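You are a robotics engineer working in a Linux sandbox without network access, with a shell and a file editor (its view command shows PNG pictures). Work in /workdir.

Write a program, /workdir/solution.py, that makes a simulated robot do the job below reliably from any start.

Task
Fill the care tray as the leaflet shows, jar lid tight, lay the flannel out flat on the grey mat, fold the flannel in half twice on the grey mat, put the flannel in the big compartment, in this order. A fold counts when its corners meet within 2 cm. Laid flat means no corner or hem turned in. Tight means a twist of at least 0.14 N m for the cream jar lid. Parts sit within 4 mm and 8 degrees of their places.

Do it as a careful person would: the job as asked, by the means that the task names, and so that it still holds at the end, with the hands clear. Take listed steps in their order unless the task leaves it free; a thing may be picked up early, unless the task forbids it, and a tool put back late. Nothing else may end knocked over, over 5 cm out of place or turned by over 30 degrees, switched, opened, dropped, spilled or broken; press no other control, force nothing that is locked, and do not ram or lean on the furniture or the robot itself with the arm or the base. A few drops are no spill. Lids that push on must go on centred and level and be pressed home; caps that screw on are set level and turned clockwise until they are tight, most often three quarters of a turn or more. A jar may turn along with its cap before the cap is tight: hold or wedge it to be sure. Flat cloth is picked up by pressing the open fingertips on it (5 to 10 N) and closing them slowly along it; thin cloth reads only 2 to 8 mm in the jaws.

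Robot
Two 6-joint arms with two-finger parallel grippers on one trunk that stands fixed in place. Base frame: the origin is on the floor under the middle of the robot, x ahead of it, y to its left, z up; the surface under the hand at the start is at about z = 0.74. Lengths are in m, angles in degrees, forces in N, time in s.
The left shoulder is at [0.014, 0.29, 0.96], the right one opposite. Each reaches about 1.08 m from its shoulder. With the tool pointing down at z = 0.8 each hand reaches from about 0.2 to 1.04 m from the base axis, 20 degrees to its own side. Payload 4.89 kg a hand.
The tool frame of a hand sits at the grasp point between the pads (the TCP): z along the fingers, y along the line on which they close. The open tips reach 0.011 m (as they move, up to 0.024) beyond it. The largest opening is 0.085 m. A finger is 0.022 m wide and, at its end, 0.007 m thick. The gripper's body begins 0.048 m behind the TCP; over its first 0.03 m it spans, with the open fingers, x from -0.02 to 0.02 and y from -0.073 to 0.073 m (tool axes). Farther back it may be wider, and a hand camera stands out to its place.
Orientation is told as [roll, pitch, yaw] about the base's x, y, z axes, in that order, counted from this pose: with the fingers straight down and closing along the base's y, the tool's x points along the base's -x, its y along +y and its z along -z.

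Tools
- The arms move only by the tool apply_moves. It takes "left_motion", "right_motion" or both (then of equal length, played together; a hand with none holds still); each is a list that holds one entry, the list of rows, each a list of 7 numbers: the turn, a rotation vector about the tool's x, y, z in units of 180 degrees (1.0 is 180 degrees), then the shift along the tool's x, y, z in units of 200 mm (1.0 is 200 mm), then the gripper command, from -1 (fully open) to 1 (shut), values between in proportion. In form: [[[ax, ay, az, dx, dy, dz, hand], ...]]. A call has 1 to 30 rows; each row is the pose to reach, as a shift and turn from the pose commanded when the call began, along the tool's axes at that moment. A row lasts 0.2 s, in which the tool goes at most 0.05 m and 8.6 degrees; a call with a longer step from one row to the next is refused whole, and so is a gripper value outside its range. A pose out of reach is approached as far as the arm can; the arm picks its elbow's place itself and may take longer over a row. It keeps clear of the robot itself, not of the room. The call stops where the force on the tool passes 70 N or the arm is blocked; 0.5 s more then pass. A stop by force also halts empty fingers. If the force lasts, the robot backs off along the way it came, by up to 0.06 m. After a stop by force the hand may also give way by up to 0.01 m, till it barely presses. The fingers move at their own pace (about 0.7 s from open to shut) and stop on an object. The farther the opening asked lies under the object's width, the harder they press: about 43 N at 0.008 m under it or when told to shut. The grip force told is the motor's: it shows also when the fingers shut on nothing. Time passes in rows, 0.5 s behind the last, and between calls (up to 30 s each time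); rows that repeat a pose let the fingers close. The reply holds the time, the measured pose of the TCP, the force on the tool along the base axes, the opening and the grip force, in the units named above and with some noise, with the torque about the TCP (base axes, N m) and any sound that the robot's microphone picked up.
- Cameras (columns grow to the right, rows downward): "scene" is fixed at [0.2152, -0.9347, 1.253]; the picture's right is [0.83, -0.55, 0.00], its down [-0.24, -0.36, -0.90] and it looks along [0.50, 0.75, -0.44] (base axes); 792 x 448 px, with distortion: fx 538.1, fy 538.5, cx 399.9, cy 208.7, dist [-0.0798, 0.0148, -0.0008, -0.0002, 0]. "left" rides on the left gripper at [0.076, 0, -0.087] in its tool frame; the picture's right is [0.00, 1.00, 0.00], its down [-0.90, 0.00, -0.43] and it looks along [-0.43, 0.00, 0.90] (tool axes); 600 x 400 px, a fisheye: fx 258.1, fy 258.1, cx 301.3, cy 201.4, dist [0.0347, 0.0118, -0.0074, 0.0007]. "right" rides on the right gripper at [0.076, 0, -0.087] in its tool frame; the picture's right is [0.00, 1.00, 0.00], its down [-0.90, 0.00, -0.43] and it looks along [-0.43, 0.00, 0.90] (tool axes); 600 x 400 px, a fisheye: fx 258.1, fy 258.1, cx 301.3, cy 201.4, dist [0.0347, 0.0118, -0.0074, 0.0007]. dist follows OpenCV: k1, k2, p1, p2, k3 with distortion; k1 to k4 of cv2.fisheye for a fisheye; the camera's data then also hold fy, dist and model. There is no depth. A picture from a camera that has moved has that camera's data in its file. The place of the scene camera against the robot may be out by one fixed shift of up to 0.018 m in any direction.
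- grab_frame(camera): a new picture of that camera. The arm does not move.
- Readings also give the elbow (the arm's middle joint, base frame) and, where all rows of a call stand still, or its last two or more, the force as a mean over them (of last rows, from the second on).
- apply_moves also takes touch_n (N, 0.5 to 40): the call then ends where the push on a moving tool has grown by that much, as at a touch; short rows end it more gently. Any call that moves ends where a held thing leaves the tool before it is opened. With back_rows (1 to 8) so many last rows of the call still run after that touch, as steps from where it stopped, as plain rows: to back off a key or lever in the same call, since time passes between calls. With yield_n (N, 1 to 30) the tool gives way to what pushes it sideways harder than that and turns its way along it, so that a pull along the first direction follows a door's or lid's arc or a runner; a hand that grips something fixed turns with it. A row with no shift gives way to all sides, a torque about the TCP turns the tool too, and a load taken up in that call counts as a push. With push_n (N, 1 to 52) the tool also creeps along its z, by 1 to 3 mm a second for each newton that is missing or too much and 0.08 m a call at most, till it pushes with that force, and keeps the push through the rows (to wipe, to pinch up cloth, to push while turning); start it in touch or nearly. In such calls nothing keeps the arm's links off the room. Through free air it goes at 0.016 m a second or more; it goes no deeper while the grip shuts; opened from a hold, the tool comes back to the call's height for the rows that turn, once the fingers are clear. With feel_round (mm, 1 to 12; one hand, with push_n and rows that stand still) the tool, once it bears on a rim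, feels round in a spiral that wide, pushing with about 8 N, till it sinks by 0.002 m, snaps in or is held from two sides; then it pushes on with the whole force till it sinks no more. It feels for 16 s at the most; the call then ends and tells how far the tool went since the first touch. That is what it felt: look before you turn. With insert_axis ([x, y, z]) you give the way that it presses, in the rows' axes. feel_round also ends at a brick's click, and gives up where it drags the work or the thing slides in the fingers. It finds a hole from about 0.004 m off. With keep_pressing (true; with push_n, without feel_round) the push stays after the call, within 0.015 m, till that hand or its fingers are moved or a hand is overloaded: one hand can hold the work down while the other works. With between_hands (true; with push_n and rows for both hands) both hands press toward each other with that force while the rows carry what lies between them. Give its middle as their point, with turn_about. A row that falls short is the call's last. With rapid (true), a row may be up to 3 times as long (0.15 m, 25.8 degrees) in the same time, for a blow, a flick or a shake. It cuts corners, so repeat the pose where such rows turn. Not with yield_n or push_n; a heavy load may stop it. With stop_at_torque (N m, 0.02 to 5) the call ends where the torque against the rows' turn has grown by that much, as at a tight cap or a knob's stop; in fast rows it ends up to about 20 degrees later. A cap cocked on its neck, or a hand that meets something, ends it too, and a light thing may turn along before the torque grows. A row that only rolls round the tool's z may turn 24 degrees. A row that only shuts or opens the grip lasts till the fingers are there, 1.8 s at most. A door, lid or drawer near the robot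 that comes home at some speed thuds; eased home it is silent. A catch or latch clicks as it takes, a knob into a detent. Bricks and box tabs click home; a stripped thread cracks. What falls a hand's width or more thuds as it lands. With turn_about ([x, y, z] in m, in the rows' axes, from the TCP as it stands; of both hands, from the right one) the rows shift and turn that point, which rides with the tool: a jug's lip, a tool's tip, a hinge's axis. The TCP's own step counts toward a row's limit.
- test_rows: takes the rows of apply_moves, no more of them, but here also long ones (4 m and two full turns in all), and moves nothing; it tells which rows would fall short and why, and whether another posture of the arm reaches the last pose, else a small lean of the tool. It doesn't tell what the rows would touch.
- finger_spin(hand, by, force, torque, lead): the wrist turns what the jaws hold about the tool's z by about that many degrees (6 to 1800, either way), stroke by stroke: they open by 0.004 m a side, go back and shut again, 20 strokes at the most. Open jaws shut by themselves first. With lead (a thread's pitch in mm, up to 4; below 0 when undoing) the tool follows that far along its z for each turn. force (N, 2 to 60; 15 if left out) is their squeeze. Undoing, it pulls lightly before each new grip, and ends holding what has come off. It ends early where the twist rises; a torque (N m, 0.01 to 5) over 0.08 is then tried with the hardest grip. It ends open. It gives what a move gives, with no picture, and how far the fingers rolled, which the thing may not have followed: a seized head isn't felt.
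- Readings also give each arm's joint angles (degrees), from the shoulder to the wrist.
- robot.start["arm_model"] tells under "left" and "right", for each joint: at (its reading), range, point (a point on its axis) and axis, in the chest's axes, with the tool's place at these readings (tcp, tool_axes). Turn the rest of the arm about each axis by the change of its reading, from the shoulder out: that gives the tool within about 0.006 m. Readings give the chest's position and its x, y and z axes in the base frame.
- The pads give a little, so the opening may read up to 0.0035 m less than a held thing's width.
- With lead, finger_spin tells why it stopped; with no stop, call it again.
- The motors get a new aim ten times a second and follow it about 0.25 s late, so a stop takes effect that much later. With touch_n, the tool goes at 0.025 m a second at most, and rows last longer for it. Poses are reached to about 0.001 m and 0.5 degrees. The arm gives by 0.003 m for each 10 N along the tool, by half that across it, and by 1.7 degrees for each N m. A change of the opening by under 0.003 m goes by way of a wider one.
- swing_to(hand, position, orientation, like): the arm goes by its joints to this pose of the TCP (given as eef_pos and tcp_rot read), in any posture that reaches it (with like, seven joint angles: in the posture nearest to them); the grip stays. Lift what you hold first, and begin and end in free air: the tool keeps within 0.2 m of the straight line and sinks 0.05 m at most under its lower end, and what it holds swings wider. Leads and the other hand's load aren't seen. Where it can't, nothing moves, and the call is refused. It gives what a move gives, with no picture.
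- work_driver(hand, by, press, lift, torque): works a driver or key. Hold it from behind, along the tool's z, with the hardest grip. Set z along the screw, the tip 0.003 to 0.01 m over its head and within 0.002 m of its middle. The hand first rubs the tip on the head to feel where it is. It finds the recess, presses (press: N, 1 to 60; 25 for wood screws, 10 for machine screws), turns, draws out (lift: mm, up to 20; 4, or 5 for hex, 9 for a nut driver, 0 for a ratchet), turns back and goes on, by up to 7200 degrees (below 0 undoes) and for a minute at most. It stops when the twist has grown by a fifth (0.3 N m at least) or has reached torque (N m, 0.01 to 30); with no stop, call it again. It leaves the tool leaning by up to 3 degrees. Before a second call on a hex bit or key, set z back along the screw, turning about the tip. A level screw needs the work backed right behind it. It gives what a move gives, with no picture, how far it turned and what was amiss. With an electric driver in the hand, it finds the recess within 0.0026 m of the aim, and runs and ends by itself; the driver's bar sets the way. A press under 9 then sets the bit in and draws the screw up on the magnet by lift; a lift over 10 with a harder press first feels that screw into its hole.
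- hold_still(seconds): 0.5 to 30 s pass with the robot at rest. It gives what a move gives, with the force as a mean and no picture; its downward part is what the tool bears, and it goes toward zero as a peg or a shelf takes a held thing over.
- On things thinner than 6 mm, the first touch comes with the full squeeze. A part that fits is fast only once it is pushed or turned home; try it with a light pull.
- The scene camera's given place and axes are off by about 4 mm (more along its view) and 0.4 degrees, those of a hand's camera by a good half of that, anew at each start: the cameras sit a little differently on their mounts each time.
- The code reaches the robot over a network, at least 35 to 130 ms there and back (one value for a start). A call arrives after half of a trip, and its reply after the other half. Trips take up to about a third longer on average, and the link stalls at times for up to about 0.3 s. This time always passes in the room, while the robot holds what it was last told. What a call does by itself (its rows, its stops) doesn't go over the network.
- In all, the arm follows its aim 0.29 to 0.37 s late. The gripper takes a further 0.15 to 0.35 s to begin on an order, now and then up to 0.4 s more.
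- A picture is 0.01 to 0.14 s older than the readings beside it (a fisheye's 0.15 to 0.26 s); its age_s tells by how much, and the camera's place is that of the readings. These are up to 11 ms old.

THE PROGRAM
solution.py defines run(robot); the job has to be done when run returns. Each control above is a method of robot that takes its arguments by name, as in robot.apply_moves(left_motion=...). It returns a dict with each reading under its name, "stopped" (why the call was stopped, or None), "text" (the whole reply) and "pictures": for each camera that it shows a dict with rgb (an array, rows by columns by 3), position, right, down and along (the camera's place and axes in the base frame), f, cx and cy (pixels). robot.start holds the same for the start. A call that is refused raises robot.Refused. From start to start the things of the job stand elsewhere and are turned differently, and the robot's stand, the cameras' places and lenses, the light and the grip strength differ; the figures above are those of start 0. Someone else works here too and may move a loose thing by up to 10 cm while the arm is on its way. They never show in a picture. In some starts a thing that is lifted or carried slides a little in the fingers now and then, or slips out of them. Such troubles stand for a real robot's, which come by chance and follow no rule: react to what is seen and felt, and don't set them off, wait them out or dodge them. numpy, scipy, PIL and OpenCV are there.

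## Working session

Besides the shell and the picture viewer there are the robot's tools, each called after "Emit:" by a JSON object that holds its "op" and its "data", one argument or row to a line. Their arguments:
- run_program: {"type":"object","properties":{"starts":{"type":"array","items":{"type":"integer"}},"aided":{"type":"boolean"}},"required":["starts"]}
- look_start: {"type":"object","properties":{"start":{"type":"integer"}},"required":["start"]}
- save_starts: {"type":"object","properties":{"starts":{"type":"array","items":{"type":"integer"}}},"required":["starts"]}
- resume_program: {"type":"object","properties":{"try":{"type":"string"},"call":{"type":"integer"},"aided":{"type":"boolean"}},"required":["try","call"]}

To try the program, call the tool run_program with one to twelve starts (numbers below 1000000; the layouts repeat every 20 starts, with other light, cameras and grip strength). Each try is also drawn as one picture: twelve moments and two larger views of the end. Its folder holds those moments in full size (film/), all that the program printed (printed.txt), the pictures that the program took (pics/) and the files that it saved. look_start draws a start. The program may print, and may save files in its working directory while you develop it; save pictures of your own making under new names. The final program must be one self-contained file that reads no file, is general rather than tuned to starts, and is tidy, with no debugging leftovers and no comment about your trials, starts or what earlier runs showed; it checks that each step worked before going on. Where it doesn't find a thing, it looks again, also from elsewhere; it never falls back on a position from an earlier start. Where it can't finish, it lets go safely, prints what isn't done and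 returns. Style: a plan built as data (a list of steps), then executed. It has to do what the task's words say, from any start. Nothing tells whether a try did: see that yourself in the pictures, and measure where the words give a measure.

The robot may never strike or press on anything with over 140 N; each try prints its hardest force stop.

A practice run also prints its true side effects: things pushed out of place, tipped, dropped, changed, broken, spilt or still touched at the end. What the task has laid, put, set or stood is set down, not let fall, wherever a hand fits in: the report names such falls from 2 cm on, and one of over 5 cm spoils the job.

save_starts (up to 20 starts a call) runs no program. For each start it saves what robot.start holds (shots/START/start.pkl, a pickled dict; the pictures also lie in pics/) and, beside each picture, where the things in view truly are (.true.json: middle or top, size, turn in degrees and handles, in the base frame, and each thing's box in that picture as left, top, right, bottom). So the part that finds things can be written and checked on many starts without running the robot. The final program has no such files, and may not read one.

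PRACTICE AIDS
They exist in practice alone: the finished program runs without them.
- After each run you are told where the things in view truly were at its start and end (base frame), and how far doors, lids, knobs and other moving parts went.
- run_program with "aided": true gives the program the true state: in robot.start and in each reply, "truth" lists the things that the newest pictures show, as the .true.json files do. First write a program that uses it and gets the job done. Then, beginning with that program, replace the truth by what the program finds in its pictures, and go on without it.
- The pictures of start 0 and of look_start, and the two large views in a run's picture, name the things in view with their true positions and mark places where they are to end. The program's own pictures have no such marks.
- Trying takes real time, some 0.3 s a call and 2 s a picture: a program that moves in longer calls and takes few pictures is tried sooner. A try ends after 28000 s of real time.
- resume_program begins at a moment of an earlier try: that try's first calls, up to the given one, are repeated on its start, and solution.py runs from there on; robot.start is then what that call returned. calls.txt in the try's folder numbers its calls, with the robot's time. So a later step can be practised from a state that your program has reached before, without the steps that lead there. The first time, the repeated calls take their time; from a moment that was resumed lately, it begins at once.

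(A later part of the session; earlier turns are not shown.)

```bash
cd /workdir && cat src/e_cloth.py
```

```text
# ---------------------------------------------------------------- seeing the flannel

CLOTH = 0.26

Tip = namedtuple("Tip", "xy angle inward rough")


class Cloth:
    """The flannel's silhouette: its points, its outline and the tips that stick out of it."""

    def __init__(self, chart, contour):
        self.chart = chart
        self.mask = cv2.drawContours(np.zeros(chart.seen.shape, np.uint8), [contour], 0, 1, -1)
        self.points = chart.xy[self.mask > 0]
        self.outline = chart.place(contour)
        self.middle = self.points.mean(0)
        self.share = len(self.points) * chart.cell ** 2 / CLOTH ** 2
        rim = cv2.dilate(self.mask, np.ones((7, 7))) > 0
        self.whole = chart.seen[rim].all() and not (rim[[0, -1]].any() or rim[:, [0, -1]].any())
        self.tips = self.find_tips(contour[:, 0])

    def find_tips(self, contour):
        cell = self.chart.cell
        radius = round(0.024 / cell)
        disc = cv2.circle(np.zeros((2 * radius + 1,) * 2, np.float32), (radius, radius), radius, 1, -1)
        filled = cv2.filter2D(self.mask.astype(np.float32), -1, disc / disc.sum(), borderType=cv2.BORDER_CONSTANT)
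        angles = 360 * filled[contour[:, 1], contour[:, 0]] - 12
        light = cv2.GaussianBlur(np.log(self.chart.rgb[..., :2].sum(-1) + 10), (0, 0), 0.002 / cell)
        slope = np.hypot(*np.gradient(light, cell))
        inner = cv2.erode(self.mask, np.ones((round(0.011 / cell),) * 2)) > 0
        tips = []
        for k in np.argsort(angles):
            xy = self.outline[k]
            if angles[k] > 145:
                break
            if (angles[k] > angles[np.linalg.norm(self.outline - xy, axis=1) < 0.018].min()
                    or any(np.linalg.norm(xy - tip.xy) < 0.02 for tip in tips)):
                continue
            near = np.linalg.norm(self.chart.xy - xy, axis=-1) < 0.04
            rough = np.percentile(slope[near & inner], 90) if (near & inner).any() else 50.0
            tips.append(Tip(xy, angles[k], unit(self.chart.xy[near & (self.mask > 0)].mean(0) - xy), rough))
        return tips

    def sides(self, yaw):
        """In axes turned by yaw, the offsets of the near, right, far and left side, each without its ends."""
        local = (self.outline - self.middle) @ yawed(yaw)[:2, :2]
        central = np.abs(local) < 0.8 * np.percentile(np.abs(local), 85, axis=0)
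        return [local[central[:, 1 - axis] & (sign * local[:, axis] > 0), axis] for sign in (-1, 1) for axis in (0, 1)]

    def box(self, forward):
        """The rectangle along the straight sides: its pose, with x nearest to forward, and its size."""
        yaw = min(forward + np.arange(-45, 45, 0.25), key=lambda yaw: np.mean(
            np.concatenate([np.abs(side - np.median(side)) for side in self.sides(yaw)])))
        low, high = np.reshape([np.median(side) for side in self.sides(yaw)], (2, 2))
        return Pose(at(self.middle + yawed(yaw)[:2, :2] @ (low + high) / 2, MAT_TOP), yawed(yaw)), high - low

    def edge_at(self, xy, inward):
        """Where the silhouette begins on the line through xy that runs inward."""
        offsets = self.points - xy
        on_line = np.abs(offsets @ across(inward)) < 0.005
        return xy + inward * (offsets[on_line] @ inward).min() if on_line.any() else xy

    def corners(self, forward):
        """The outermost points toward near right, near left, far left and far right."""
        return np.array([self.outline[(self.outline @ heading(forward + turn)).argmax()]
                         for turn in (-135, 135, 45, -45)])

    def flaws(self, forward):
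        """The corners, and the way from each to where its two hems would meet if they ran on straight."""
        box, size = self.box(forward)
        local = (self.outline - box.xy) @ box.R[:2, :2] / (size / 2)

        def hem(axis, sign, end):
            """The offset of a hem at one of its ends, going by its two halves."""
            halves = [np.median(local[(sign * local[:, axis] > 0) & between(half * local[:, 1 - axis], 0, 0.75), axis])
                      for half in (end, -end)]
            return halves[0] + 0.8 * (halves[0] - halves[1])

        meets = [(hem(0, x, y), hem(1, y, x), 0) for x, y in ((-1, -1), (-1, 1), (1, 1), (1, -1))]
        corners = self.corners(box.yaw)
        return corners, box.carry(meets * np.r_[size / 2, 0])[:, :2] - corners


def spot_cloth(views, middle, reach, z=MAT_TOP + 0.003):
    chart = Chart(views, middle - reach, middle + reach, z, 0.001 if reach < 0.35 else 0.002)
    _, red, blue = shades(cv2.GaussianBlur(chart.rgb, (0, 0), 1.0))
    yellow = (blue < -0.47) & (red > -0.12) & (red < 0.32) & chart.seen
    yellow = cv2.morphologyEx(yellow.astype(np.uint8), cv2.MORPH_OPEN, np.ones((4, 4)))
    contours, _ = cv2.findContours(yellow, cv2.RETR_EXTERNAL, cv2.CHAIN_APPROX_NONE)
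    largest = max(contours, key=cv2.contourArea, default=None)
    if largest is None or cv2.contourArea(largest) * chart.cell ** 2 < 0.1 * CLOTH ** 2:
        return None
    return Cloth(chart, largest)


def hand_for(job, xy):
    return "right" if xy[1] < job.mat.p[1] - 0.15 else "left"


def see_cloth(job, middle, height=0.36):
    """Looks at the flannel, from the side on which it lies, until all of it is in the picture."""
    elsewhere = [job.mat.xy + offset for offset in ((0, 0.25), (0, 0), (-0.2, 0.15), (-0.15, -0.1), (0, -0.35))]
    views = []
    for _ in range(8):
        hand = hand_for(job, middle)
        job.park(*(other for other in HANDS if other != hand))
        views.append(job.look(hand, middle, height))
        cloth = spot_cloth(views, middle, 0.3)
        if cloth is not None and cloth.whole and np.linalg.norm(cloth.middle - middle) < 0.07:
            job.cloth = cloth
            return cloth
        if cloth is not None:
            middle, height = cloth.middle, min(max(height, 0.36) + 0.04 * (not cloth.whole), 0.44)
        elif elsewhere:
            middle, height = elsewhere.pop(0), 0.42
    raise Trouble("the flannel is not to be seen")


# ---------------------------------------------------------------- holding the flannel

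P = dict(rounds=25, bare=0.009, drag=0.007, d0=0.0065, ltilt=32, stilt=15, aoff=0.001, share=1.0, tol=0.007, until=1e9, iron=6, roll=3, pat=8, inner=0.035)


@dataclass
class Nip:
    """Where and how a hand pinches the cloth."""
    xy: np.ndarray                      # midway between the open fingertips
    closing: np.ndarray                 # the line on which they close
    opening: float
    sweep: float = 0.0                  # at 0.5 the hand moves so that the finger on the closing side stays put
    tipping: tuple = (0.0, 0.0)         # toward where and by how many degrees the gripper leans
    yaw: float = 0.0                    # of the two yaws that suit, the hand takes the one nearer to this
    slide: float = 0.0                  # it lands upright so far out on the side it leans to, and slides the top layer in

    @property
    def axes(self):
        yaw = self.yaw + wrap(bearing(self.closing) - 90 - self.yaw, 180)
        return leant(self.tipping) @ yawed(yaw) @ DOWN


def leant(toward):
    """The turn that leans an upright thing toward a plane vector, by as many degrees as that is long."""
    return turned(np.radians(at(across(toward), 0)))


def fingertips_at(arms, hand, place, axes):
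    """The tool pose that has the shut fingertips at that place."""
    axes = arms.leaning(hand, Pose(place - TIP * axes[:, 2], axes)).R
    return Pose(place - TIP * axes[:, 2], axes)


def holding_cloth(job, hand):
    return job.arms.opening[hand] == SHUT and job.arms.width(hand) > 0.0007


def press_through(job, track, push):
    """Plays rows with the fingertips pressed down, and goes on where cloth that shifts in the jaws stops the call."""
    while all(track.values()):
        stop = job.arms.play(track, push_n=push)["stopped"]
        if not stop or "left the tool" not in stop:
            return
        track = {hand: rows[int(stop.split()[3]):] for hand, rows in track.items()}


def nip_pose(job, hand, nip, height, slid=0.0, tipped=0.0):
    """The tool pose for a nip, that high over the ground and so far on with its slide and its lean."""
    xy = nip.xy + (1 - slid) * nip.slide * unit(nip.tipping)
    axes = leant((tipped - 1) * bool(nip.slide) * np.array(nip.tipping)) @ nip.axes
    return fingertips_at(job.arms, hand, at(xy, ground(job, nip.xy) + 0.011 * abs(nip.axes[2, 0]) + height), axes)


def touch_down(job, nips):
    job.arms.move(**{hand: [nip.opening, nip_pose(job, hand, nip, 0.1)] for hand, nip in nips.items()})
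    for step, height in ((0.03, 0.017), (0.005, 0.003)):
        job.arms.move(step, **{hand: [nip_pose(job, hand, nip, height)] for hand, nip in nips.items()})


def nip_rows(job, nips):
    """The rows in which pressed fingertips slide, lean and shut."""
    stages = [(0, 0)] * 3
    if any(nip.slide for nip in nips.values()):
        stages += [(k / 3, 0) for k in (1, 2, 3, 3)] + [(1, k / 5) for k in (1, 2, 3, 4, 5, 5, 5)]
    count = min(int(min(nip.opening for nip in nips.values()) / 0.0033) + 1, 15)
    track = {}
    for hand, nip in nips.items():
        poses = [nip_pose(job, hand, nip, 0.003, *stage) for stage in stages]
        track[hand] = [(pose, nip.opening) for pose in poses]
        track[hand] += [(poses[-1].shifted(at(nip.closing, 0) * nip.sweep * (nip.opening - opening)), opening)
                        for opening in [*np.linspace(nip.opening, SHUT, count), SHUT]]
    return track


def pinch(job, nips):
    """Presses the fingertips on the cloth and shuts them on it; a hand that catches nothing tries again, wider."""
    for _ in range(3):
        touch_down(job, nips)
        press_through(job, nip_rows(job, nips), 8)
        nips = {hand: nip for hand, nip in nips.items() if not holding_cloth(job, hand)}
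        if not nips:
            return
        log("AGAIN", list(nips))
        job.arms.move(0.02, **{hand: [job.arms.pose(hand).shifted(0.02 * UP)] for hand in nips})
        for nip in nips.values():
            nip.xy, nip.opening = nip.xy + 0.006 * nip.sweep * nip.closing, nip.opening + 0.006
    raise Trouble("the flannel was not caught")


def lift_off(job, hands):
    """Draws the hands back along their fingers and sets them upright."""
    arms = job.arms
    paths = {}
    for hand in hands:
        back = arms.leaning(hand, arms.pose(hand).nudged((0, 0, -0.025, 0, 0, 0)))
        paths[hand] = [back, arms.leaning(hand, upright(back.xy, max(back.p[2], 0.88), back.yaw))]
    try:
        arms.move(0.03, **paths)
    except Blocked:         # cloth that clings to an open finger stops the call as it comes off
        arms.move(0.03, **paths)


def let_go(job, hands, onward=np.zeros(2)):
    """Opens the fingers, strokes on along the cloth and lifts the hands."""
    arms = job.arms
    arms.move(0.01, **{hand: [0.03, arms.pose(hand).shifted(at(onward, 0))] for hand in hands})
    lift_off(job, hands)


def unpinch(job, nips):
    """Undoes swept pinches with the fingertips pressed on the cloth, which draws the pleats out again."""
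    track = {}
    for hand, nip in nips.items():
        now = job.arms.pose(hand)
        outward = -at(unit((now.R @ nip.axes.T @ at(nip.closing, 0))[:2]), 0)
        track[hand] = [(now.shifted(0.8 * opening * outward), opening)
                       for opening in np.r_[0, 0, 0, np.linspace(0, 1, 10), 1] * (nip.opening + 0.008)]
    press_through(job, track, 7)
    lift_off(job, nips)


def iron(job, hand, place, way):
    """Smooths the cloth at a place: one fingertip stays put while the other strokes over it."""
    nip = Nip(place - 0.034 * way, way, 0.012, yaw=-30 * SIDE[hand])
    touch_down(job, {hand: nip})
    now = job.arms.pose(hand)
    openings = np.r_[[nip.opening] * 3, np.linspace(nip.opening, 0.068, 15), 0.068]
    press_through(job, {hand: [(now.shifted(at(way * (opening - nip.opening) / 2, tip_length(opening) - tip_length(nip.opening))), opening)
                               for opening in openings]}, P["iron"])
    lift_off(job, [hand])


def roll_out(job, hand, corner, way):
    """Brings out a corner that is turned under, by drawing the cloth above it inward and back."""
    nip = Nip(corner, across(way), 0.012, yaw=-30 * SIDE[hand])
    touch_down(job, {hand: nip})
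    now = job.arms.pose(hand)
    path = np.r_[0, 0, 0, np.linspace(0, -0.028, 12), -0.028, np.linspace(-0.028, 0, 10), 0]
    press_through(job, {hand: [(now.shifted(at(way * distance, 0)), nip.opening) for distance in path]}, 8)
    lift_off(job, [hand])


def pat(job, hand, place, closing, push):
    """Presses the fingertips on the cloth for a moment."""
    nip = Nip(place, closing, 0.012, yaw=-30 * SIDE[hand])
    job.arms.go(hand, nip.opening, nip_pose(job, hand, nip, 0.1), nip_pose(job, hand, nip, 0.035))
    job.arms.go(hand, nip_pose(job, hand, nip, 0.012), step=0.006)
    press_through(job, {hand: [(job.arms.pose(hand), nip.opening)] * 10}, push)
    lift_off(job, [hand])


class Line:
    """Both hands take hold of the flannel and then move together, as the two ends of a line."""

    def __init__(self, job, nips):
        self.job, self.arms, self.nips = job, job.arms, nips
        for hand in HANDS:
            nips[hand].yaw = wrap(bearing(nips["left"].xy - nips["right"].xy) - 90) - SIDE[hand] * 50
        pinch(job, nips)
        left, right = (nips[hand].xy + nips[hand].sweep * nips[hand].opening * nips[hand].closing for hand in HANDS)
        self.middle, self.span = (left + right) / 2, np.linalg.norm(left - right)
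        self.turn = wrap(bearing(left - right) - 90)

    def at(self, middle, height, turn=0.0, tipping=(0.0, 0.0), slack=0.0, roll=0.0):
        """The hands' poses with the fingertips that high over the mat; roll lifts the left end about the right one."""
        left, span = heading(turn + 90), self.span - slack
        right_end, rolled = at(middle - span / 2 * left, MAT_TOP + height), leant(-roll * left)
        ends = {"left": right_end + rolled @ at(span * left, 0), "right": right_end}
        return {hand: fingertips_at(self.arms, hand, ends[hand], rolled @ leant(tipping) @ yawed(turn - self.turn) @ self.nips[hand].axes)
                for hand in HANDS}

    def move(self, step, *stations):
        self.arms.move(step, **{hand: [station[hand] for station in stations] for hand in HANDS})
        if not all(holding_cloth(self.job, hand) for hand in HANDS):
            raise Trouble("the flannel slipped out of the fingers")

    def pull_taut(self, middle, height, turn):
        for _ in range(2):
            apart = self.at(middle, height, turn, slack=max(-0.11, self.span - 1.42 * CLOTH))
            track = self.arms.track({hand: [apart[hand]] for hand in HANDS}, 0.002)
            taut = self.arms.play({hand: rows[:30] for hand, rows in track.items()}, touch_n=2.5)["stopped"]
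            self.span = np.linalg.norm(np.subtract(*(self.arms.pose(hand).carry((0, 0, TIP)) for hand in HANDS)))
            if taut:
                break


def draw_out(job, hand):
    """Draws the flannel that hangs from one hand out over the mat, so that it lies as a kite, and lets it go."""
    arms = job.arms

    def over_mat(x, y, height):
        place = job.mat.xy + (x, 0.06 + SIDE[hand] * y)
        return arms.leaning(hand, upright(place, MAT_TOP + TIP + height, -90 * SIDE[hand]))

    now = arms.pose(hand)
    clear = 1.1 if job.room_beside_tray(now.xy) < 0.05 else 0.98
    arms.go(hand, arms.leaning(hand, upright(now.xy, max(now.p[2], clear), now.yaw)), over_mat(-0.26, -0.15, 0.385))
    arms.go(hand, over_mat(-0.26, -0.15, 0.355), over_mat(-0.13, -0.16, 0.318), over_mat(-0.07, -0.11, 0.275),
            over_mat(-0.06, 0.1, 0.045), over_mat(-0.06, 0.15, 0.007), step=0.035)
    let_go(job, [hand])


def put_cloth_down(job):
    """After a mishap: lays down whatever still hangs from a hand, and takes the hands away."""
    arms = job.arms
    for attempt in range(5):
        holder = next((hand for hand in HANDS if holding_cloth(job, hand) and arms.pose(hand).p[2] > 0.81), None)
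        others = [hand for hand in HANDS if hand != holder]
        try:
            arms.move(**{hand: [max(arms.opening[hand], 0.03)] for hand in others})
            if attempt:
                away = unit(arms.pose("left").xy - arms.pose("right").xy)
                arms.move(0.02, **{hand: [arms.pose(hand).shifted(at(0.03 * SIDE[hand] * away, 0.03))] for hand in HANDS})
            job.park(*others)
            if holder:
                draw_out(job, holder)
            return
        except Blocked as blocked:
            log("BLOCKED AGAIN", blocked)
    raise Trouble("the hands cannot get clear")


# ---------------------------------------------------------------- laying the flannel flat

def drag_out(job, tip, bite):
    """Hangs the flannel from one tip and draws it out; a deep bite takes only the upper of two layers."""
    hand = hand_for(job, tip.xy)
    job.park(*(other for other in HANDS if other != hand))
    pinch(job, {hand: Nip(tip.xy + bite * tip.inward, across(tip.inward), 0.034)})
    draw_out(job, hand)


def spread(job, cloth, tips, neat, turn=0.0):
    """Lifts the flannel by two tips, pulls it taut between them and draws it out over the mat.

    A neat spread takes a clean hem just inside its corners, lays it down the way it lay and smooths the pleats out.
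    Gives the two places at which it let go.
    """
    left, right = sorted(tips, key=lambda tip: -tip.xy[1])
    along = unit(left.xy - right.xy)
    inward = across(along) * np.sign(across(along) @ (cloth.middle - left.xy))
    nips = {}
    for hand, tip in zip(HANDS, (left, right)):
        sideways = -SIDE[hand] * along
        side_hem = cloth.edge_at(tip.xy + 0.02 * sideways + 0.013 * inward, sideways)
        hem = cloth.edge_at(side_hem + 0.024 * sideways, inward)
        nips[hand] = Nip(hem + 0.013 * inward, sideways, 0.032, 0.5) if neat else Nip(tip.xy + 0.016 * tip.inward, inward, 0.034)
    line = Line(job, nips)
    way = heading(turn + (180 if neat and inward[0] > 0 else 0))
    lane = job.mat.xy + ((-0.03, 0.02) if turn else (0, 0.005) if neat else (0, 0.04))
    if way[0] < 0:
        back, ahead = 0.16, 0.135
    else:
        back, ahead = 0.22 if turn else min(0.26 if neat else 0.33, lane[0] - 0.35), 0.1 if neat else 0.115
    start, end, length = lane - back * way, lane + ahead * way, back + ahead
    ramp = [(0.0, 0.258), (length - 0.255, 0.228)] if neat else [(0.0, 0.28), (length - 0.17, 0.155)]
    high = ramp[0][1] + (0.03 if neat else 0.05)
    line.span -= 0.008
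    line.move(0.04, *(line.at(line.middle + share ** 1.5 * (start - line.middle), 0.035 + share * (high - 0.035),
                              line.turn + share ** 2 * (turn - line.turn)) for share in np.linspace(0, 1, 5)))
    line.pull_taut(start, high, turn)
    line.span -= 0.006
    line.move(0.03, *(line.at(start + distance * way, height, turn) for distance, height in ramp),
              line.at(end - 0.05 * way, 0.03, turn), line.at(end, 0.004, turn))
    log("SPREAD", neat, way[0], line.span, turn)
    places = [job.arms.pose(hand).xy for hand in HANDS]
    if neat:
        unpinch(job, nips)
    else:
        let_go(job, HANDS)
    return places


def within_grasp(job, hand, xy):
    """Whether a hand gets down there, clear of the tray and of the leaflet behind the mat."""
    return (job.room_beside_tray(xy) > 0.035 and xy[0] < job.mat.p[0] + MAT_SIZE[0] / 2 + 0.005
            and np.linalg.norm(xy - job.arms.shoulder[hand][:2]) < 0.97)


def best_pair(job, cloth, shunned, held):
    """The two tips that are most likely the ends of one hem, and how far they are from looking so."""
    best = (np.inf, None)
    for a in cloth.tips:
        for b in cloth.tips:
            length = np.linalg.norm(a.xy - b.xy)
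            along = unit(a.xy - b.xy)
            if not (0.78 * CLOTH < length < 1.25 * CLOTH and along[1] > 0.6
                    and within_grasp(job, "left", a.xy) and within_grasp(job, "right", b.xy)):
                continue
            side = (cloth.points - a.xy) @ across(along)
            beyond = min((side > 0.005).mean(), (side < -0.005).mean())
            cost = abs(length - CLOTH) / 0.02 + beyond / 0.04 + max(0, abs(along[0]) - 0.5)
            cost += sum(max(0, abs(tip.angle - 90) - 8) / 25 + min(tip.rough, 30) / 25 + 2 * shunned(tip) for tip in (a, b))
            cost += 3 * (bool(held) and np.linalg.norm(np.subtract(held, (a.xy, b.xy)), axis=1).max() < 0.065)
            if cost < best[0]:
                best = (cost, (a, b))
    return best


def best_tip(job, cloth, shunned, angle):
    """The tip within grasp that is nearest to that angle; where there is none, a spot that is clear of the tray's walls."""
    tips = [tip for tip in cloth.tips if within_grasp(job, hand_for(job, tip.xy), tip.xy)]
    if tips:
        return min(tips, key=lambda tip: abs(tip.angle - angle) + 40 * shunned(tip) + 40 * (tip.xy[1] > job.mat.p[1] + 0.15))
    depth = cv2.distanceTransform(cloth.mask, cv2.DIST_L2, 3)[cloth.mask > 0] * cloth.chart.cell
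    local = job.tray.inverse().carry(np.c_[cloth.points, np.zeros(len(depth))])[:, :2] - COMPARTMENT[:2]
    room = np.maximum(job.room_beside_tray(cloth.points), (COMPARTMENT_SIZE / 2 - np.abs(local)).min(1))
    return Tip(cloth.points[np.minimum(depth, room - 0.015).argmax()] - 0.016 * heading(0), 180, heading(0), 0)


def spread_out(job, cloth):
    """Whether the whole square shows, all of it on the mat."""
    box, size = cloth.box(job.mat.yaw)
    corners = job.mat.inverse().carry(np.c_[cloth.corners(box.yaw), np.zeros(4)])[:, :2]
    return cloth.share > 0.98 and size.min() > CLOTH - 0.006 and (np.abs(corners) < MAT_SIZE / 2 - 0.003).all()


def smooth_corners(job, cloth, tolerance):
    """Irons puckered corners, and rolls out those on which that fails; tells whether the flannel then lies flat."""
    before, rolled = np.full(4, np.inf), np.zeros(4, bool)
    for _ in range(6):
        corners, flaws = cloth.flaws(job.mat.yaw)
        outward = np.array([unit(corner - cloth.middle) for corner in corners])
        flaws -= outward * np.minimum((flaws * outward).sum(1, keepdims=True), 0)
        sizes = np.linalg.norm(flaws, axis=1)
        log("flat?", cloth.share, cloth.box(job.mat.yaw)[1], sizes)
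        if sizes.max() < tolerance and cloth.share > P["share"]:
            return True
        stubborn = (sizes > before - 0.002) & (sizes >= min(tolerance, sizes.max()))
        if sizes.max() > 0.03 or not spread_out(job, cloth) or (stubborn & (rolled | (sizes < tolerance))).any():
            break
        chosen = [k for k in (1, 2, 3, 0) if sizes[k] >= min(0.006, sizes.max())]
        show(job, cloth, "iron" + ",".join("%d%s" % (1e3 * size, "r" * int(r)) for size, r in zip(sizes, stubborn)),
             [Tip(corners[k] - 0.02 * outward[k] + reach * unit(flaws[k] + 0.004 * outward[k]), 0, 0, 0) for k in chosen for reach in (-0.04, 0.028)])
        if 1 not in chosen and 2 not in chosen:
            job.park("left")
        for k in chosen:
            hand, way = "left" if k in (1, 2) else "right", unit(flaws[k] + 0.004 * outward[k])
            if stubborn[k]:
                roll_out(job, hand, corners[k], way)
            else:
                iron(job, hand, corners[k] - 0.02 * outward[k], way)
        before, rolled = np.where(stubborn, np.inf, sizes), rolled | stubborn
        cloth = see_cloth(job, cloth.middle)
    return False


def lay_flat(job):
    """Works the flannel out, round by round, until the whole square lies smooth on the mat."""
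    middle = job.mat.xy + (0, 0.26) if job.cloth is None else job.cloth.middle
    missed, held, shares = [], [], []

    def shunned(tip):
        return sum(np.linalg.norm(tip.xy - xy) < 0.015 for xy in missed)

    for attempt in range(P["rounds"]):
        if job.arms.readings["clock"] > P["until"]:
            break
        cloth = see_cloth(job, middle)
        tips = []
        try:
            if spread_out(job, cloth) and smooth_corners(job, cloth, P["tol"] + 0.0005 * max(attempt - 6, 0)):
                return show(job, job.cloth, "FLAT")
            cloth = job.cloth
            shares.append(cloth.share)
            stalled = len(shares) > 3 and max(shares[-3:]) < max(shares[:-3]) + 0.06
            shares = [] if stalled else shares
            cost, tips = best_pair(job, cloth, shunned, held)
            if cost > 9 or cloth.share < 0.3 or (stalled and cloth.share < 0.8):
                tips = [best_tip(job, cloth, shunned, 90 * stalled)]
            show(job, cloth, "%.1f" % cost, tips)
            if len(tips) == 1:
                held = drag_out(job, *tips, 0.036 if stalled else 0.016)
            else:
                square = all(abs(tip.angle - 90) < 20 for tip in tips)
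                held = spread(job, cloth, tips, cloth.share > (0.55 if square else 0.8), -50 * stalled)
            missed = []
        except Trouble as trouble:
            log("MISSED", trouble)
            STORY.append("x" + str(trouble)[-12:])
            missed += [tip.xy for tip in tips]
            put_cloth_down(job)
        middle = job.mat.xy - (0.03, -0.03)
    raise Trouble("the flannel does not lie flat")


# ---------------------------------------------------------------- folding the flannel

SPINE = 20                  # the bearing at which the first fold is laid: both arms can work on it there


def hang_in_half(job, nips, turn, way, end, end_height, roll=0.0):
    """Lifts the cloth by two nips, so that it hangs in half, and lays it down so; the leading half ends underneath.

    It comes down on a shallow slope, which drags the hems back instead of tucking them under.
    """
    line = Line(job, nips)
    high, start = CLOTH / 2 + 0.017, end - 0.21 * way
    line.move(0.02, *(line.at(line.middle + share * (start - line.middle), high, line.turn + share * (turn - line.turn))
                      for share in np.linspace(0, 1, 8)))
    log("HANG", job.arms.width("left"), job.arms.width("right"))
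    line.move(0.015, line.at(start + 0.005 * way, 0.126, turn, roll=roll), line.at(start + 0.09 * way, 0.08, turn, roll=roll),
              line.at(end - 0.04 * way, 0.027, turn, 20 * way), line.at(end, end_height, turn, 20 * way))
    let_go(job, HANDS, 0.015 * way)
    return see_cloth(job, end - 0.06 * way, 0.28)


def fold_once(job):
    """Folds the square by the middles of its side hems, with the lower half a little longer so that it can be caught."""
    cloth = see_cloth(job, job.cloth.middle, 0.33)
    box, _ = cloth.box(job.mat.yaw)
    forward, left = box.R[:2, 0], box.R[:2, 1]
    near_right, near_left, far_left, far_right = cloth.corners(box.yaw)
    nips = {}
    for hand, far, near in (("left", far_left, near_left), ("right", far_right, near_right)):
        inward = -SIDE[hand] * left
        nips[hand] = Nip(cloth.edge_at((far + near - P["bare"] * forward) / 2, inward) + 0.014 * inward, forward, 0.034)
    way = heading(SPINE - 90)
    cloth = hang_in_half(job, nips, SPINE - 90, way, job.mat.xy + (-0.01, 0) + 0.062 * way, 0.007)
    show(job, cloth, "fold1")
    _, size = cloth.box(SPINE)
    if np.abs(size - (CLOTH, CLOTH / 2)).max() > 0.02:
        raise Trouble("the first fold is not neat")


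def fold_again(job):
    """Folds the strip by its middle; at its open side the left hand slides the upper layer back to catch the lower one too."""
    cloth = job.cloth
    box, _ = cloth.box(SPINE)
    along, left = box.R[:2, 0], box.R[:2, 1]
    middle = box.xy + P["aoff"] * along
    nips = {"left": Nip(cloth.edge_at(middle, -left) - (P["d0"] + P["drag"]) * left, along, 0.034, tipping=P["ltilt"] * left, slide=P["drag"]),
            "right": Nip(cloth.edge_at(middle, left) + 0.012 * left, along, 0.034, tipping=-15 * left)}
    cloth = hang_in_half(job, nips, box.yaw, -along, job.mat.xy - 0.1 * along, 0.014, P["roll"])
    show(job, cloth, "fold2")
    _, size = cloth.box(SPINE)
    if np.abs(size - CLOTH / 2).max() > 0.015:
        raise Trouble("the second fold is not neat")
    box, size = cloth.box(SPINE)
    pat(job, "left", box.carry(at(size / 2 - 0.016, 0))[:2], box.R[:2, 1], P["pat"])
    show(job, see_cloth(job, box.xy, 0.28), "fold2")


def stow(job):
    """Carries the folded flannel by its spine and draws it over the tray's wall into the big compartment."""
    arms, cloth = job.arms, job.cloth
    job.park("left")
    find_tray_again(job)
    box, _ = cloth.box(SPINE)
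    inward = box.R[:2, 0]
    pinch(job, {"right": Nip(cloth.edge_at(box.xy, inward) + (P["inner"] - 0.005) / 2 * inward, inward, P["inner"] + 0.005, 0.5, -8 * inward, SPINE - 90)})
    yaw = wrap(job.tray.yaw, 90)
    way, middle = heading(yaw - 90), job.tray.carry(COMPARTMENT)[:2]
    wall, rim = middle - way * TRAY_SIZE[0] / 2, job.tray.p[2] + RIM

    def past_wall(distance, height, lean=0):
        return fingertips_at(arms, "right", at(wall + distance * way, rim + height), leant(lean * way) @ yawed(yaw) @ DOWN)

    here = arms.pose("right")
    arms.go("right", upright(here.xy + 0.02 * inward, 0.84, here.yaw), upright(here.xy + 0.05 * inward, 0.92, here.yaw),
            past_wall(-0.05, 0.125), step=0.025)
    arms.go("right", past_wall(-0.04, 0.095), past_wall(0.0, 0.095), past_wall(0.04, 0.08, P["stilt"] / 2), past_wall(0.072, 0.044, P["stilt"]),
            past_wall(0.108, 0.01, P["stilt"]), past_wall(0.14, COMPARTMENT_FLOOR - RIM + 0.011, P["stilt"]), step=0.012)
    if not holding_cloth(job, "right"):
        raise Trouble("the flannel slipped out of the fingers")
    let_go(job, ["right"])
    cloth = see_cloth(job, middle, 0.28)
    show(job, cloth, "stowed")
```

```bash
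cd /workdir && cat src/a_base.py src/b_view.py src/c_job.py; cat dev/t6.py
```

```text
"""Fill the shoe care tray as its leaflet shows, then flatten, fold and stow the flannel."""
from collections import namedtuple
from dataclasses import dataclass, field

import cv2
import numpy as np
from scipy.optimize import least_squares
from scipy.spatial.transform import Rotation

TABLE = 0.74
HANDS = ("left", "right")
SIDE = {"left": 1.0, "right": -1.0}
UP = np.array([0.0, 0.0, 1.0])


class Trouble(Exception):
    """Something did not go as intended."""


class Blocked(Trouble):
    """A hand did not get to where it was sent."""


# ---------------------------------------------------------------- geometry

def unit(v):
    return np.asarray(v, float) / max(np.linalg.norm(v), 1e-9)


def across(v):
    """The plane vector v, turned left by a right angle."""
    return np.array([-v[1], v[0]])


def heading(degrees):
    return np.array([np.cos(np.radians(degrees)), np.sin(np.radians(degrees))])


def bearing(v):
    return float(np.degrees(np.arctan2(v[1], v[0])))


def wrap(degrees, period=360.0):
    return (degrees + period / 2) % period - period / 2


def at(xy, z):
    return np.array([xy[0], xy[1], z], float)


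def turned(rotvec):
    return Rotation.from_rotvec(rotvec).as_matrix()


def yawed(degrees):
    return turned(UP * np.radians(degrees))


def angle_between(a, b):
    return float(np.degrees(Rotation.from_matrix(a.T @ b).magnitude()))


class Pose(namedtuple("Pose", "p R")):
    """A place and three axes."""

    def __matmul__(self, other):
        return Pose(self.p + self.R @ other.p, self.R @ other.R)

    def inverse(self):
        return Pose(-self.R.T @ self.p, self.R.T)

    def carry(self, points):
        return np.asarray(points, float) @ self.R.T + self.p

    def shifted(self, by):
        return Pose(self.p + by, self.R)

    def nudged(self, six):
        """Shifted by six[:3] and turned by six[3:], both in its own axes."""
        return self @ Pose(np.asarray(six[:3], float), turned(six[3:]))

    def toward(self, other, share):
        """Part of the way to the other pose; the yaw never passes 180 degrees, where the wrist ends."""
        spin = other.yaw - self.yaw
        tilt = Rotation.from_matrix(self.R.T @ yawed(-spin) @ other.R).as_rotvec()
        return Pose(self.p + share * (other.p - self.p), yawed(share * spin) @ self.R @ turned(share * tilt))

    def turn_to(self, other):
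        """How many degrees of turning that way takes."""
        return 4 * max(angle_between(self.toward(other, k / 4).R, self.toward(other, (k + 1) / 4).R) for k in range(4))

    @property
    def xy(self):
        return self.p[:2]

    @property
    def yaw(self):
        """The turn about the vertical, read off the y axis so that it also suits a tool."""
        return wrap(bearing(self.R[:2, 1]) - 90)


# ---------------------------------------------------------------- the arms

DOWN = np.diag([-1.0, 1.0, -1.0])
OPEN, SHUT = 0.085, 0.0
TIP = 0.023                 # from the grasp point to the tips of nearly shut fingers
ARM_FOLDED, ARM_STRETCHED = 0.165, 0.810
WRIST_LINK, WRIST_OFFSET, WRIST_HEIGHT = 0.1, 0.134, 0.242


def upright(xy, z, yaw=0.0):
    """The tool pose with the fingers straight down."""
    return Pose(at(xy, z), yawed(yaw) @ DOWN)


class Arms:
    """Moves the hands through poses given in the base frame and keeps the newest readings."""

    def __init__(self, robot):
        self.robot = robot
        self.readings = dict(robot.start)
        self.opening = {hand: OPEN for hand in HANDS}
        chest = np.array(robot.start["chest position"])
        self.shoulder = {hand: chest + robot.start["arm_model"][hand]["point"][0] for hand in HANDS}

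    def call(self, control, **arguments):
        try:
            reply = getattr(self.robot, control)(**arguments)
        except self.robot.Refused as refusal:
            raise Blocked(f"{control} was refused: {refusal}") from refusal
        self.readings.update(reply)
        return reply

    def pose(self, hand):
        turn = Rotation.from_euler("xyz", self.readings[hand + "_tcp_rot"], degrees=True)
        return Pose(np.array(self.readings[hand + "_eef_pos"], float), turn.as_matrix() @ DOWN)

    def width(self, hand):
        return self.readings[hand + "_width"]

    def force(self, hand):
        return np.array(self.readings[hand + "_force"], float)

    def stretch(self, hand, pose):
        """The distance from shoulder to wrist for a pose with the fingers more or less down."""
        wrist = pose.p - WRIST_HEIGHT * pose.R[:, 2] - self.shoulder[hand]
        out = np.sqrt(max(wrist[:2] @ wrist[:2] - WRIST_OFFSET ** 2, 0.0))
        lean = pose.R[:2, 2] @ unit(wrist[:2])
        return np.hypot(out - WRIST_LINK * np.sqrt(1 - lean ** 2), wrist[2] - WRIST_LINK * lean)

    def reaches(self, hand, pose):
        return ARM_FOLDED <= self.stretch(hand, pose) <= ARM_STRETCHED

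    def leaning(self, hand, pose):
        """The pose, with the fingers leant outward or inward as far as it takes to reach it."""
        axis = at(across(unit(pose.xy - self.shoulder[hand][:2])), 0) * np.sign(0.5 - self.stretch(hand, pose))
        for degrees in range(0, 46):
            leant = Pose(pose.p, turned(axis * np.radians(degrees)) @ pose.R)
            if self.reaches(hand, leant):
                break
        return leant

    def rows(self, hand, origin, poses):
        """(pose, opening) pairs as the rows of a call that begins at origin."""
        rows = []
        for pose, opening in poses:
            step = origin.inverse() @ pose
            turn = Rotation.from_matrix(step.R).as_rotvec() / np.pi
            rows.append([*map(float, turn), *map(float, step.p / 0.2), float(1 - 2 * opening / OPEN)])
        return {hand + "_motion": [rows]}

    def track(self, paths, step):
        """Paths of equal length, cut into rows. An entry is a pose or a new opening."""
        now = {hand: (self.pose(hand), self.opening[hand]) for hand in paths}
        track = {hand: [] for hand in paths}
        for entries in zip(*paths.values()):
            goal = {hand: (entry, now[hand][1]) if isinstance(entry, Pose) else (now[hand][0], entry)
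                    for hand, entry in zip(paths, entries)}
            count = 1 + int(max(max(np.linalg.norm(goal[hand][0].p - now[hand][0].p) / step,
                                    now[hand][0].turn_to(goal[hand][0]) / 8.0) for hand in paths))
            for hand in paths:
                track[hand] += [(now[hand][0].toward(goal[hand][0], (k + 1) / count), goal[hand][1])
                                for k in range(count)]
            now = goal
        return track

    def move(self, step=0.045, **paths):
        """Free motion of one hand or both; raises Blocked unless they arrive."""
        track = self.track(paths, step)
        for first in range(0, len(next(iter(track.values()))), 30):
            part = {hand: poses[first:first + 30] for hand, poses in track.items()}
            reply = self.play(part)
            for hand, poses in part.items():
                now, goal = self.pose(hand), poses[-1][0]
                if reply["stopped"] or np.linalg.norm(now.p - goal.p) > 0.012 or angle_between(now.R, goal.R) > 4:
                    raise Blocked(reply["stopped"] or f"the {hand} hand fell short")

    def play(self, track, **options):
        for hand, poses in track.items():
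            options.update(self.rows(hand, self.pose(hand), poses))
            self.opening[hand] = poses[-1][1]
        return self.call("apply_moves", **options)

    def go(self, hand, *path, step=0.045):
        self.move(step, **{hand: path})

    def settle(self, hand, pose):
        """Goes to a pose and takes out what error is left."""
        for _ in range(3):
            self.go(hand, pose)
            now = self.pose(hand)
            if np.linalg.norm(now.p - pose.p) < 0.0005 and angle_between(now.R, pose.R) < 0.4:
                break

    def feel(self, hand, *path, step=0.004, **options):
        """One call that may end at a touch; tells why it stopped, if it did."""
        track = self.track({hand: path}, step)
        return self.play({hand: track[hand][:30]}, **options)["stopped"]

    def passable(self, hand, *path):
        """Whether the arm can follow the path without meeting a limit or the robot itself."""
        poses = self.track({hand: path}, 0.15)[hand]
        poses = poses[::-1][::1 + len(poses) // 30][::-1]
        return "short" not in self.call("test_rows", **self.rows(hand, self.pose(hand), poses))["text"]


# ---------------------------------------------------------------- pictures

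TABLE_COLOUR = np.array([112.0, 138.0, 116.0], np.float32)


def balanced(rgb):
    """A picture's colours as they would be in plain light, judged by the green table top."""
    rgb = rgb.astype(np.float32)
    r, g, b = np.moveaxis(rgb, -1, 0)
    green = (g > 1.1 * r) & (g > 1.04 * b) & (g > 60)
    return rgb * (TABLE_COLOUR / np.median(rgb[green], axis=0)) if green.sum() > 500 else rgb


class View:
    """A picture of a hand's fisheye camera, with the place from which it was taken."""

    def __init__(self, picture, tool, opening, mount_error=np.zeros(6)):
        self.rgb = balanced(picture["rgb"])
        self.lens = picture["f"], picture["fy"], picture["cx"], picture["cy"], np.array(picture["dist"])
        axes = Rotation.from_matrix(np.column_stack([picture[k] for k in ("right", "down", "along")]))
        self.told = Pose(np.array(picture["position"], float), axes.as_matrix())
        self.camera = self.told.nudged(mount_error)
        self.tool, self.opening = tool, opening

    def project(self, points, camera=None):
        fx, fy, cx, cy, k = self.lens
        x, y, z = np.moveaxis((camera or self.camera).inverse().carry(points), -1, 0)
        radius = np.hypot(x, y) + 1e-12
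        angle = np.arctan2(radius, z)
        scale = angle * np.polyval([*k[::-1], 1.0], angle ** 2) / radius
        return np.stack([cx + fx * x * scale, cy + fy * y * scale], -1)

    def shows(self, points):
        """Which points lie inside the picture and are not hidden by the gripper."""
        u, v = np.moveaxis(self.project(points), -1, 0)
        height, width = self.rgb.shape[:2]
        seen = (u > 2) & (u < width - 3) & (v > 2) & (v < height - 3)
        seen &= np.hypot(u - width / 2, v - height / 2) < 0.49 * width
        eye = self.tool.inverse().carry(self.camera.p)
        ray = self.tool.inverse().carry(points) - eye
        for x in (0.014, 0.007, 0.0, -0.007, -0.014):
            share = (x - eye[0]) / np.minimum(ray[..., 0], -1e-6)
            y, z = np.abs(eye[1] + share * ray[..., 1]), eye[2] + share * ray[..., 2]
            tips = 0.028 - 0.012 * (self.opening / OPEN) ** 2
            finger = (y > self.opening / 2 - 0.003) & (y < self.opening / 2 + 0.014 + 1.2 * (tips - z)) & (z < tips)
            seen &= ~((share < 1) & (finger | (z < -0.028)))
        return seen

    def sample(self, pixels):
        pixels = pixels.astype(np.float32)
        return cv2.remap(self.rgb, pixels[..., 0], pixels[..., 1], cv2.INTER_LINEAR, borderMode=cv2.BORDER_REPLICATE)


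class Chart:
    """A level plane as one or more views show it; rows run along x and columns along y."""

    def __init__(self, views, low, high, z, cell):
        self.low, self.cell = np.array(low, float), cell
        x, y = (np.arange(a, b, cell) for a, b in zip(low, high))
        points = np.stack(np.broadcast_arrays(x[:, None], y[None, :], z), -1)
        self.xy = points[..., :2]
        self.rgb = np.zeros(points.shape, np.float32)
        nearest = np.full(points.shape[:2], np.inf)
        for view in views:
            distance = np.where(view.shows(points), np.linalg.norm(self.xy - view.camera.xy, axis=-1), np.inf)
            better = distance < nearest
            self.rgb[better] = view.sample(view.project(points))[better]
            nearest = np.minimum(nearest, distance)
        self.seen = np.isfinite(nearest)

    def place(self, contour):
        """OpenCV's (column, row) points as (x, y)."""
        return self.low + np.asarray(contour, float).reshape(-1, 2)[:, ::-1] * self.cell


def shades(rgb):
    """Brightness against the table's, and the logarithms of red and of blue against green."""
    r, g, b = np.moveaxis(rgb + 6.0, -1, 0)
    return (r + g + b) / (TABLE_COLOUR.sum() + 18), np.log(r / g), np.log(b / g)


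def is_table(rgb):
    light, red, blue = shades(rgb)
    return (red < -0.13) & (blue < -0.07) & (light > 0.4)


def stencil(boxes, yaw, cell, discs):
    """A turned correlation kernel; a box is (x, y, half x, half y, weight), and later ones cover earlier ones."""
    radius = int(max(np.hypot(abs(x) + a, abs(y) + b) for x, y, a, b, _ in boxes) / cell) + 1
    grid = np.moveaxis(np.mgrid[-radius:radius + 1, -radius:radius + 1], 0, -1) * cell @ yawed(yaw)[:2, :2]
    kernel = np.zeros(grid.shape[:2], np.float32)
    for x, y, a, b, weight in boxes:
        kernel[np.linalg.norm((grid - (x, y)) / (a, b), 2 if discs else np.inf, axis=-1) <= 1] = weight
    return kernel / kernel.clip(0).sum()


def best_match(chart, layers, yaws, discs=False):
    """Where and how turned the (mask, boxes) layers fit best: score, place, yaw."""
    best = (-np.inf, None, None)
    for yaw in yaws:
        score = sum(cv2.filter2D((mask * chart.seen).astype(np.float32), -1, stencil(boxes, yaw, chart.cell, discs),
                                 borderType=cv2.BORDER_CONSTANT) for mask, boxes in layers)
        peak = np.unravel_index(score.argmax(), score.shape)
        if score[peak] > best[0]:
            best = (float(score[peak]), chart.xy[peak], yaw)
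    return best


# ---------------------------------------------------------------- fitting outlines to edges

Outline = namedtuple("Outline", "points normals")


def circle(centre, radius, z, count=40):
    normals = np.array([at(heading(360 * k / count), 0) for k in range(count)])
    return Outline(at(centre, z) + radius * normals, normals)


def rectangle(centre, size, z, spacing=0.004, corner=0.003):
    points, normals = [], []
    for normal in np.array([[1.0, 0], [0, 1], [-1, 0], [0, -1]]):
        depth, half = np.abs(normal) @ size / 2, np.abs(across(normal)) @ size / 2 - corner
        for along in np.linspace(-half, half, int(2 * half / spacing) + 2):
            points.append(at(centre + depth * normal + along * across(normal), z))
            normals.append(at(normal, 0))
    return Outline(np.array(points), np.array(normals))


def joined(*outlines):
    return Outline(*(np.concatenate(arrays) for arrays in zip(*outlines)))


def find_edges(view, pose, outline, span, contrast):
    """Searches across each point of the outline: which points have an edge, its pixel and its direction."""
    points, normals = pose.carry(outline.points), outline.normals @ pose.R.T
    middle = view.project(points)
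    outward = (view.project(points + 0.001 * normals) - middle) / 0.001
    along = view.project(points + 0.001 * np.cross(pose.R[:, 2], normals)) - middle
    direction = along[:, ::-1] * (1, -1) / np.linalg.norm(along, axis=1, keepdims=True)
    scale = (outward * direction).sum(1, keepdims=True)
    direction, scale = direction * np.sign(scale), np.abs(scale)
    reach = max(span * np.median(scale), 2.0)
    steps = np.arange(-reach - 2, reach + 2.01, 0.5)
    profile = view.sample(middle[:, None] + steps[None, :, None] * direction[:, None])
    profile = cv2.GaussianBlur(profile, (5, 1), 1.2)
    strength = contrast(profile[:, 4:], profile[:, :-4])
    peak = (strength * (1 - 0.3 * (steps[2:-2] / reach) ** 2))[:, 1:-1].argmax(1) + 1
    a, b, c = (strength[np.arange(len(peak)), peak + k] for k in (-1, 0, 1))
    offset = steps[2:-2][peak] + 0.25 * np.clip((a - c) / np.minimum(a - 2 * b + c, -1e-6), -2, 2)
    shown = view.shows(points + span * normals) & view.shows(points - span * normals)
    found = shown & (b > 4) & (b >= a) & (b >= c)
    return shown, found, middle + offset[:, None] * direction, direction


def leaves_background(outside, inside):
    def unlike(colours):
        return 60 * np.tanh(np.linalg.norm(colours - outside[:, -1:], axis=-1) / 60)

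    return unlike(inside) - unlike(outside)


def brighter_outside(outside, inside):
    return (outside - inside).mean(-1)


def greener_outside(outside, inside):
    return (outside - inside) @ np.array([-1.0, 1.5, -0.5], np.float32)


Fit = namedtuple("Fit", "pose support mount_error")


def fit_outline(views, pose, outline, contrast, slack, spans, calibrate=False):
    """Moves the outline onto the edges in the views.

    slack holds how far each of the six shifts and turns is expected to go, 0 for not at all. With
    calibrate, the camera's error on its mount is solved for as well. support is the share of the
    outline's visible points that end on an edge.
    """
    slack = np.concatenate([slack, np.repeat([0.004, 0.008], 3) * calibrate])
    free = slack > 0
    state = np.zeros(12)

    def misfit(values, edges):
        state[free] = values * slack[free]
        points = pose.nudged(state[:6]).carry(outline.points)
        gaps = [((view.project(points[found], view.told.nudged(state[6:]) if calibrate else None)
                  - pixels[found]) * directions[found]).sum(1)
                for view, (_, found, pixels, directions) in zip(views, edges)]
        return np.concatenate([*gaps, 0.3 * values])

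    values = np.zeros(free.sum())
    for span in spans:
        edges = [find_edges(view, pose.nudged(state[:6]), outline, span, contrast) for view in views]
        values = least_squares(misfit, values, args=(edges,), loss="cauchy", f_scale=max(0.5, 200 * span)).x
        gaps = misfit(values, edges)[:-len(values)]
        if calibrate:
            for view in views:
                view.camera = view.told.nudged(state[6:])
    shown = sum(edge[0].sum() for edge in edges)
    return Fit(pose.nudged(state[:6]), (np.abs(gaps) < 1.2).sum() / max(shown, 20), state[6:])


# ---------------------------------------------------------------- the job's state

MAT_SIZE, MAT_TOP = np.array([0.33, 0.35]), TABLE + 0.002
TRAY_SIZE = np.array([0.192, 0.336])
CAMERA_OUT, CAMERA_BACK = 0.076, 0.087


@dataclass
class Job:
    """The arms, and what has been learnt about the bench so far."""
    arms: Arms
    mount_error: dict = field(default_factory=lambda: {hand: np.zeros(6) for hand in HANDS})
    mat: Pose = None
    tray: Pose = None
    survey: list = field(default_factory=list)
    places: dict = field(default_factory=dict)
    seated: list = field(default_factory=list)
    cloth: object = None

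    def view(self, hand):
        picture = self.arms.call("grab_frame", camera=hand)["pictures"][hand]
        return View(picture, self.arms.pose(hand), self.arms.opening[hand], self.mount_error[hand])

    def viewpoint(self, hand, xy, height, yaw=0.0):
        """A tool pose whose camera is that high over the table and has the place in its clear field."""
        xy = xy + heading(yaw) * (CAMERA_OUT - 0.13 * height)
        return self.arms.leaning(hand, upright(xy, TABLE + height - CAMERA_BACK, yaw))

    def look(self, hand, xy, height, yaw=0.0):
        now = self.arms.pose(hand)
        lifted = self.arms.leaning(hand, Pose(at(now.xy, max(now.p[2], 0.87)), now.R))
        self.arms.go(hand, lifted, self.viewpoint(hand, xy, height, yaw), OPEN)
        return self.view(hand)

    def room_beside_tray(self, xy):
        local = (xy - self.tray.xy) @ yawed(self.tray.yaw)[:2, :2]
        return np.linalg.norm(np.maximum(np.abs(local) - TRAY_SIZE / 2, 0), axis=-1)

    def rest_pose(self, hand):
        y = 0.1 if self.mat is None else self.mat.p[1]
        return upright((0.48, y + SIDE[hand] * 0.48), 1.02)

    def park(self, *hands):
        """Lifts the hands and takes them to their own sides, out of each other's way."""
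        paths = {}
        for hand in hands:
            now = self.arms.pose(hand)
            lifted = self.arms.leaning(hand, upright(now.xy, max(now.p[2], 0.93), now.yaw))
            paths[hand] = [lifted, self.rest_pose(hand)]
        if any(np.linalg.norm(self.arms.pose(hand).p - path[-1].p) > 0.03 for hand, path in paths.items()):
            self.arms.move(**paths)


# ---------------------------------------------------------------- the mat

def spot_mat(views):
    chart = Chart(views, (0.3, -0.35), (1.1, 0.55), MAT_TOP, 0.005)
    light, red, blue = shades(chart.rgb)
    grey = (np.abs(red + 0.04) < 0.07) & (np.abs(blue + 0.05) < 0.08) & (light > 0.5) & (light < 1.15)
    a, b = MAT_SIZE / 2
    layers = [(grey, [(0, 0, a + 0.03, b + 0.03, -1.0), (0, 0, a, b, 1.0)]),
              (-1.0 * is_table(chart.rgb), [(0, 0, a, b, 1.0)])]
    score, xy, yaw = best_match(chart, layers, range(-15, 16, 3))
    return Pose(at(xy, MAT_TOP), yawed(yaw)) if score > 0.3 else None


def find_mat(job):
    """Finds the mat with the left camera, and with it that camera's error on its mount."""
    job.park("right")
    views = []
    for xy in ((0.68, 0.12), (0.75, 0.0), (0.6, 0.25)):
        views.append(job.look("left", np.array(xy), 0.42))
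        mat = spot_mat(views)
        if mat is not None:
            break
    else:
        raise Trouble("the grey mat is not to be seen")
    job.mat = mat
    job.park("right")
    for offset, height, yaw in (((0, 0.06), 0.32, 70), ((-0.06, 0.03), 0.27, 0), ((0, -0.03), 0.32, -70)):
        views.append(job.look("left", mat.xy + offset, height, yaw))
    fit = fit_outline(views, mat, rectangle(np.zeros(2), MAT_SIZE, 0, 0.008), greener_outside,
                      (0.02, 0.02, 0, 0, 0, 0.05), (0.015, 0.008, 0.004, 0.003), calibrate=True)
    if fit.support < 0.35:
        raise Trouble("the edges of the grey mat are unclear")
    job.mat, job.mount_error["left"] = fit.pose, fit.mount_error


def run(robot):
    robot = Spy(robot); job = Job(Arms(robot)); n = start_number()
    try:
        find_mat(job); log('mat', job.mat.p, job.mat.yaw, job.mount_error['left'])
        find_tray(job); clear_mat(job); log('tray', job.tray.p, job.tray.yaw, job.mount_error['right'])
        P['until'] = 380
        log("CYCLE")
        try:
            lay_flat(job); fold_once(job); fold_again(job); stow(job)
        except Trouble as e:
            log('TROUBLE', e); STORY.append('TROUBLE %s' % e); put_cloth_down(job)
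    except Trouble as e: print('TROUBLE', e); log('TROUBLE', e)
```

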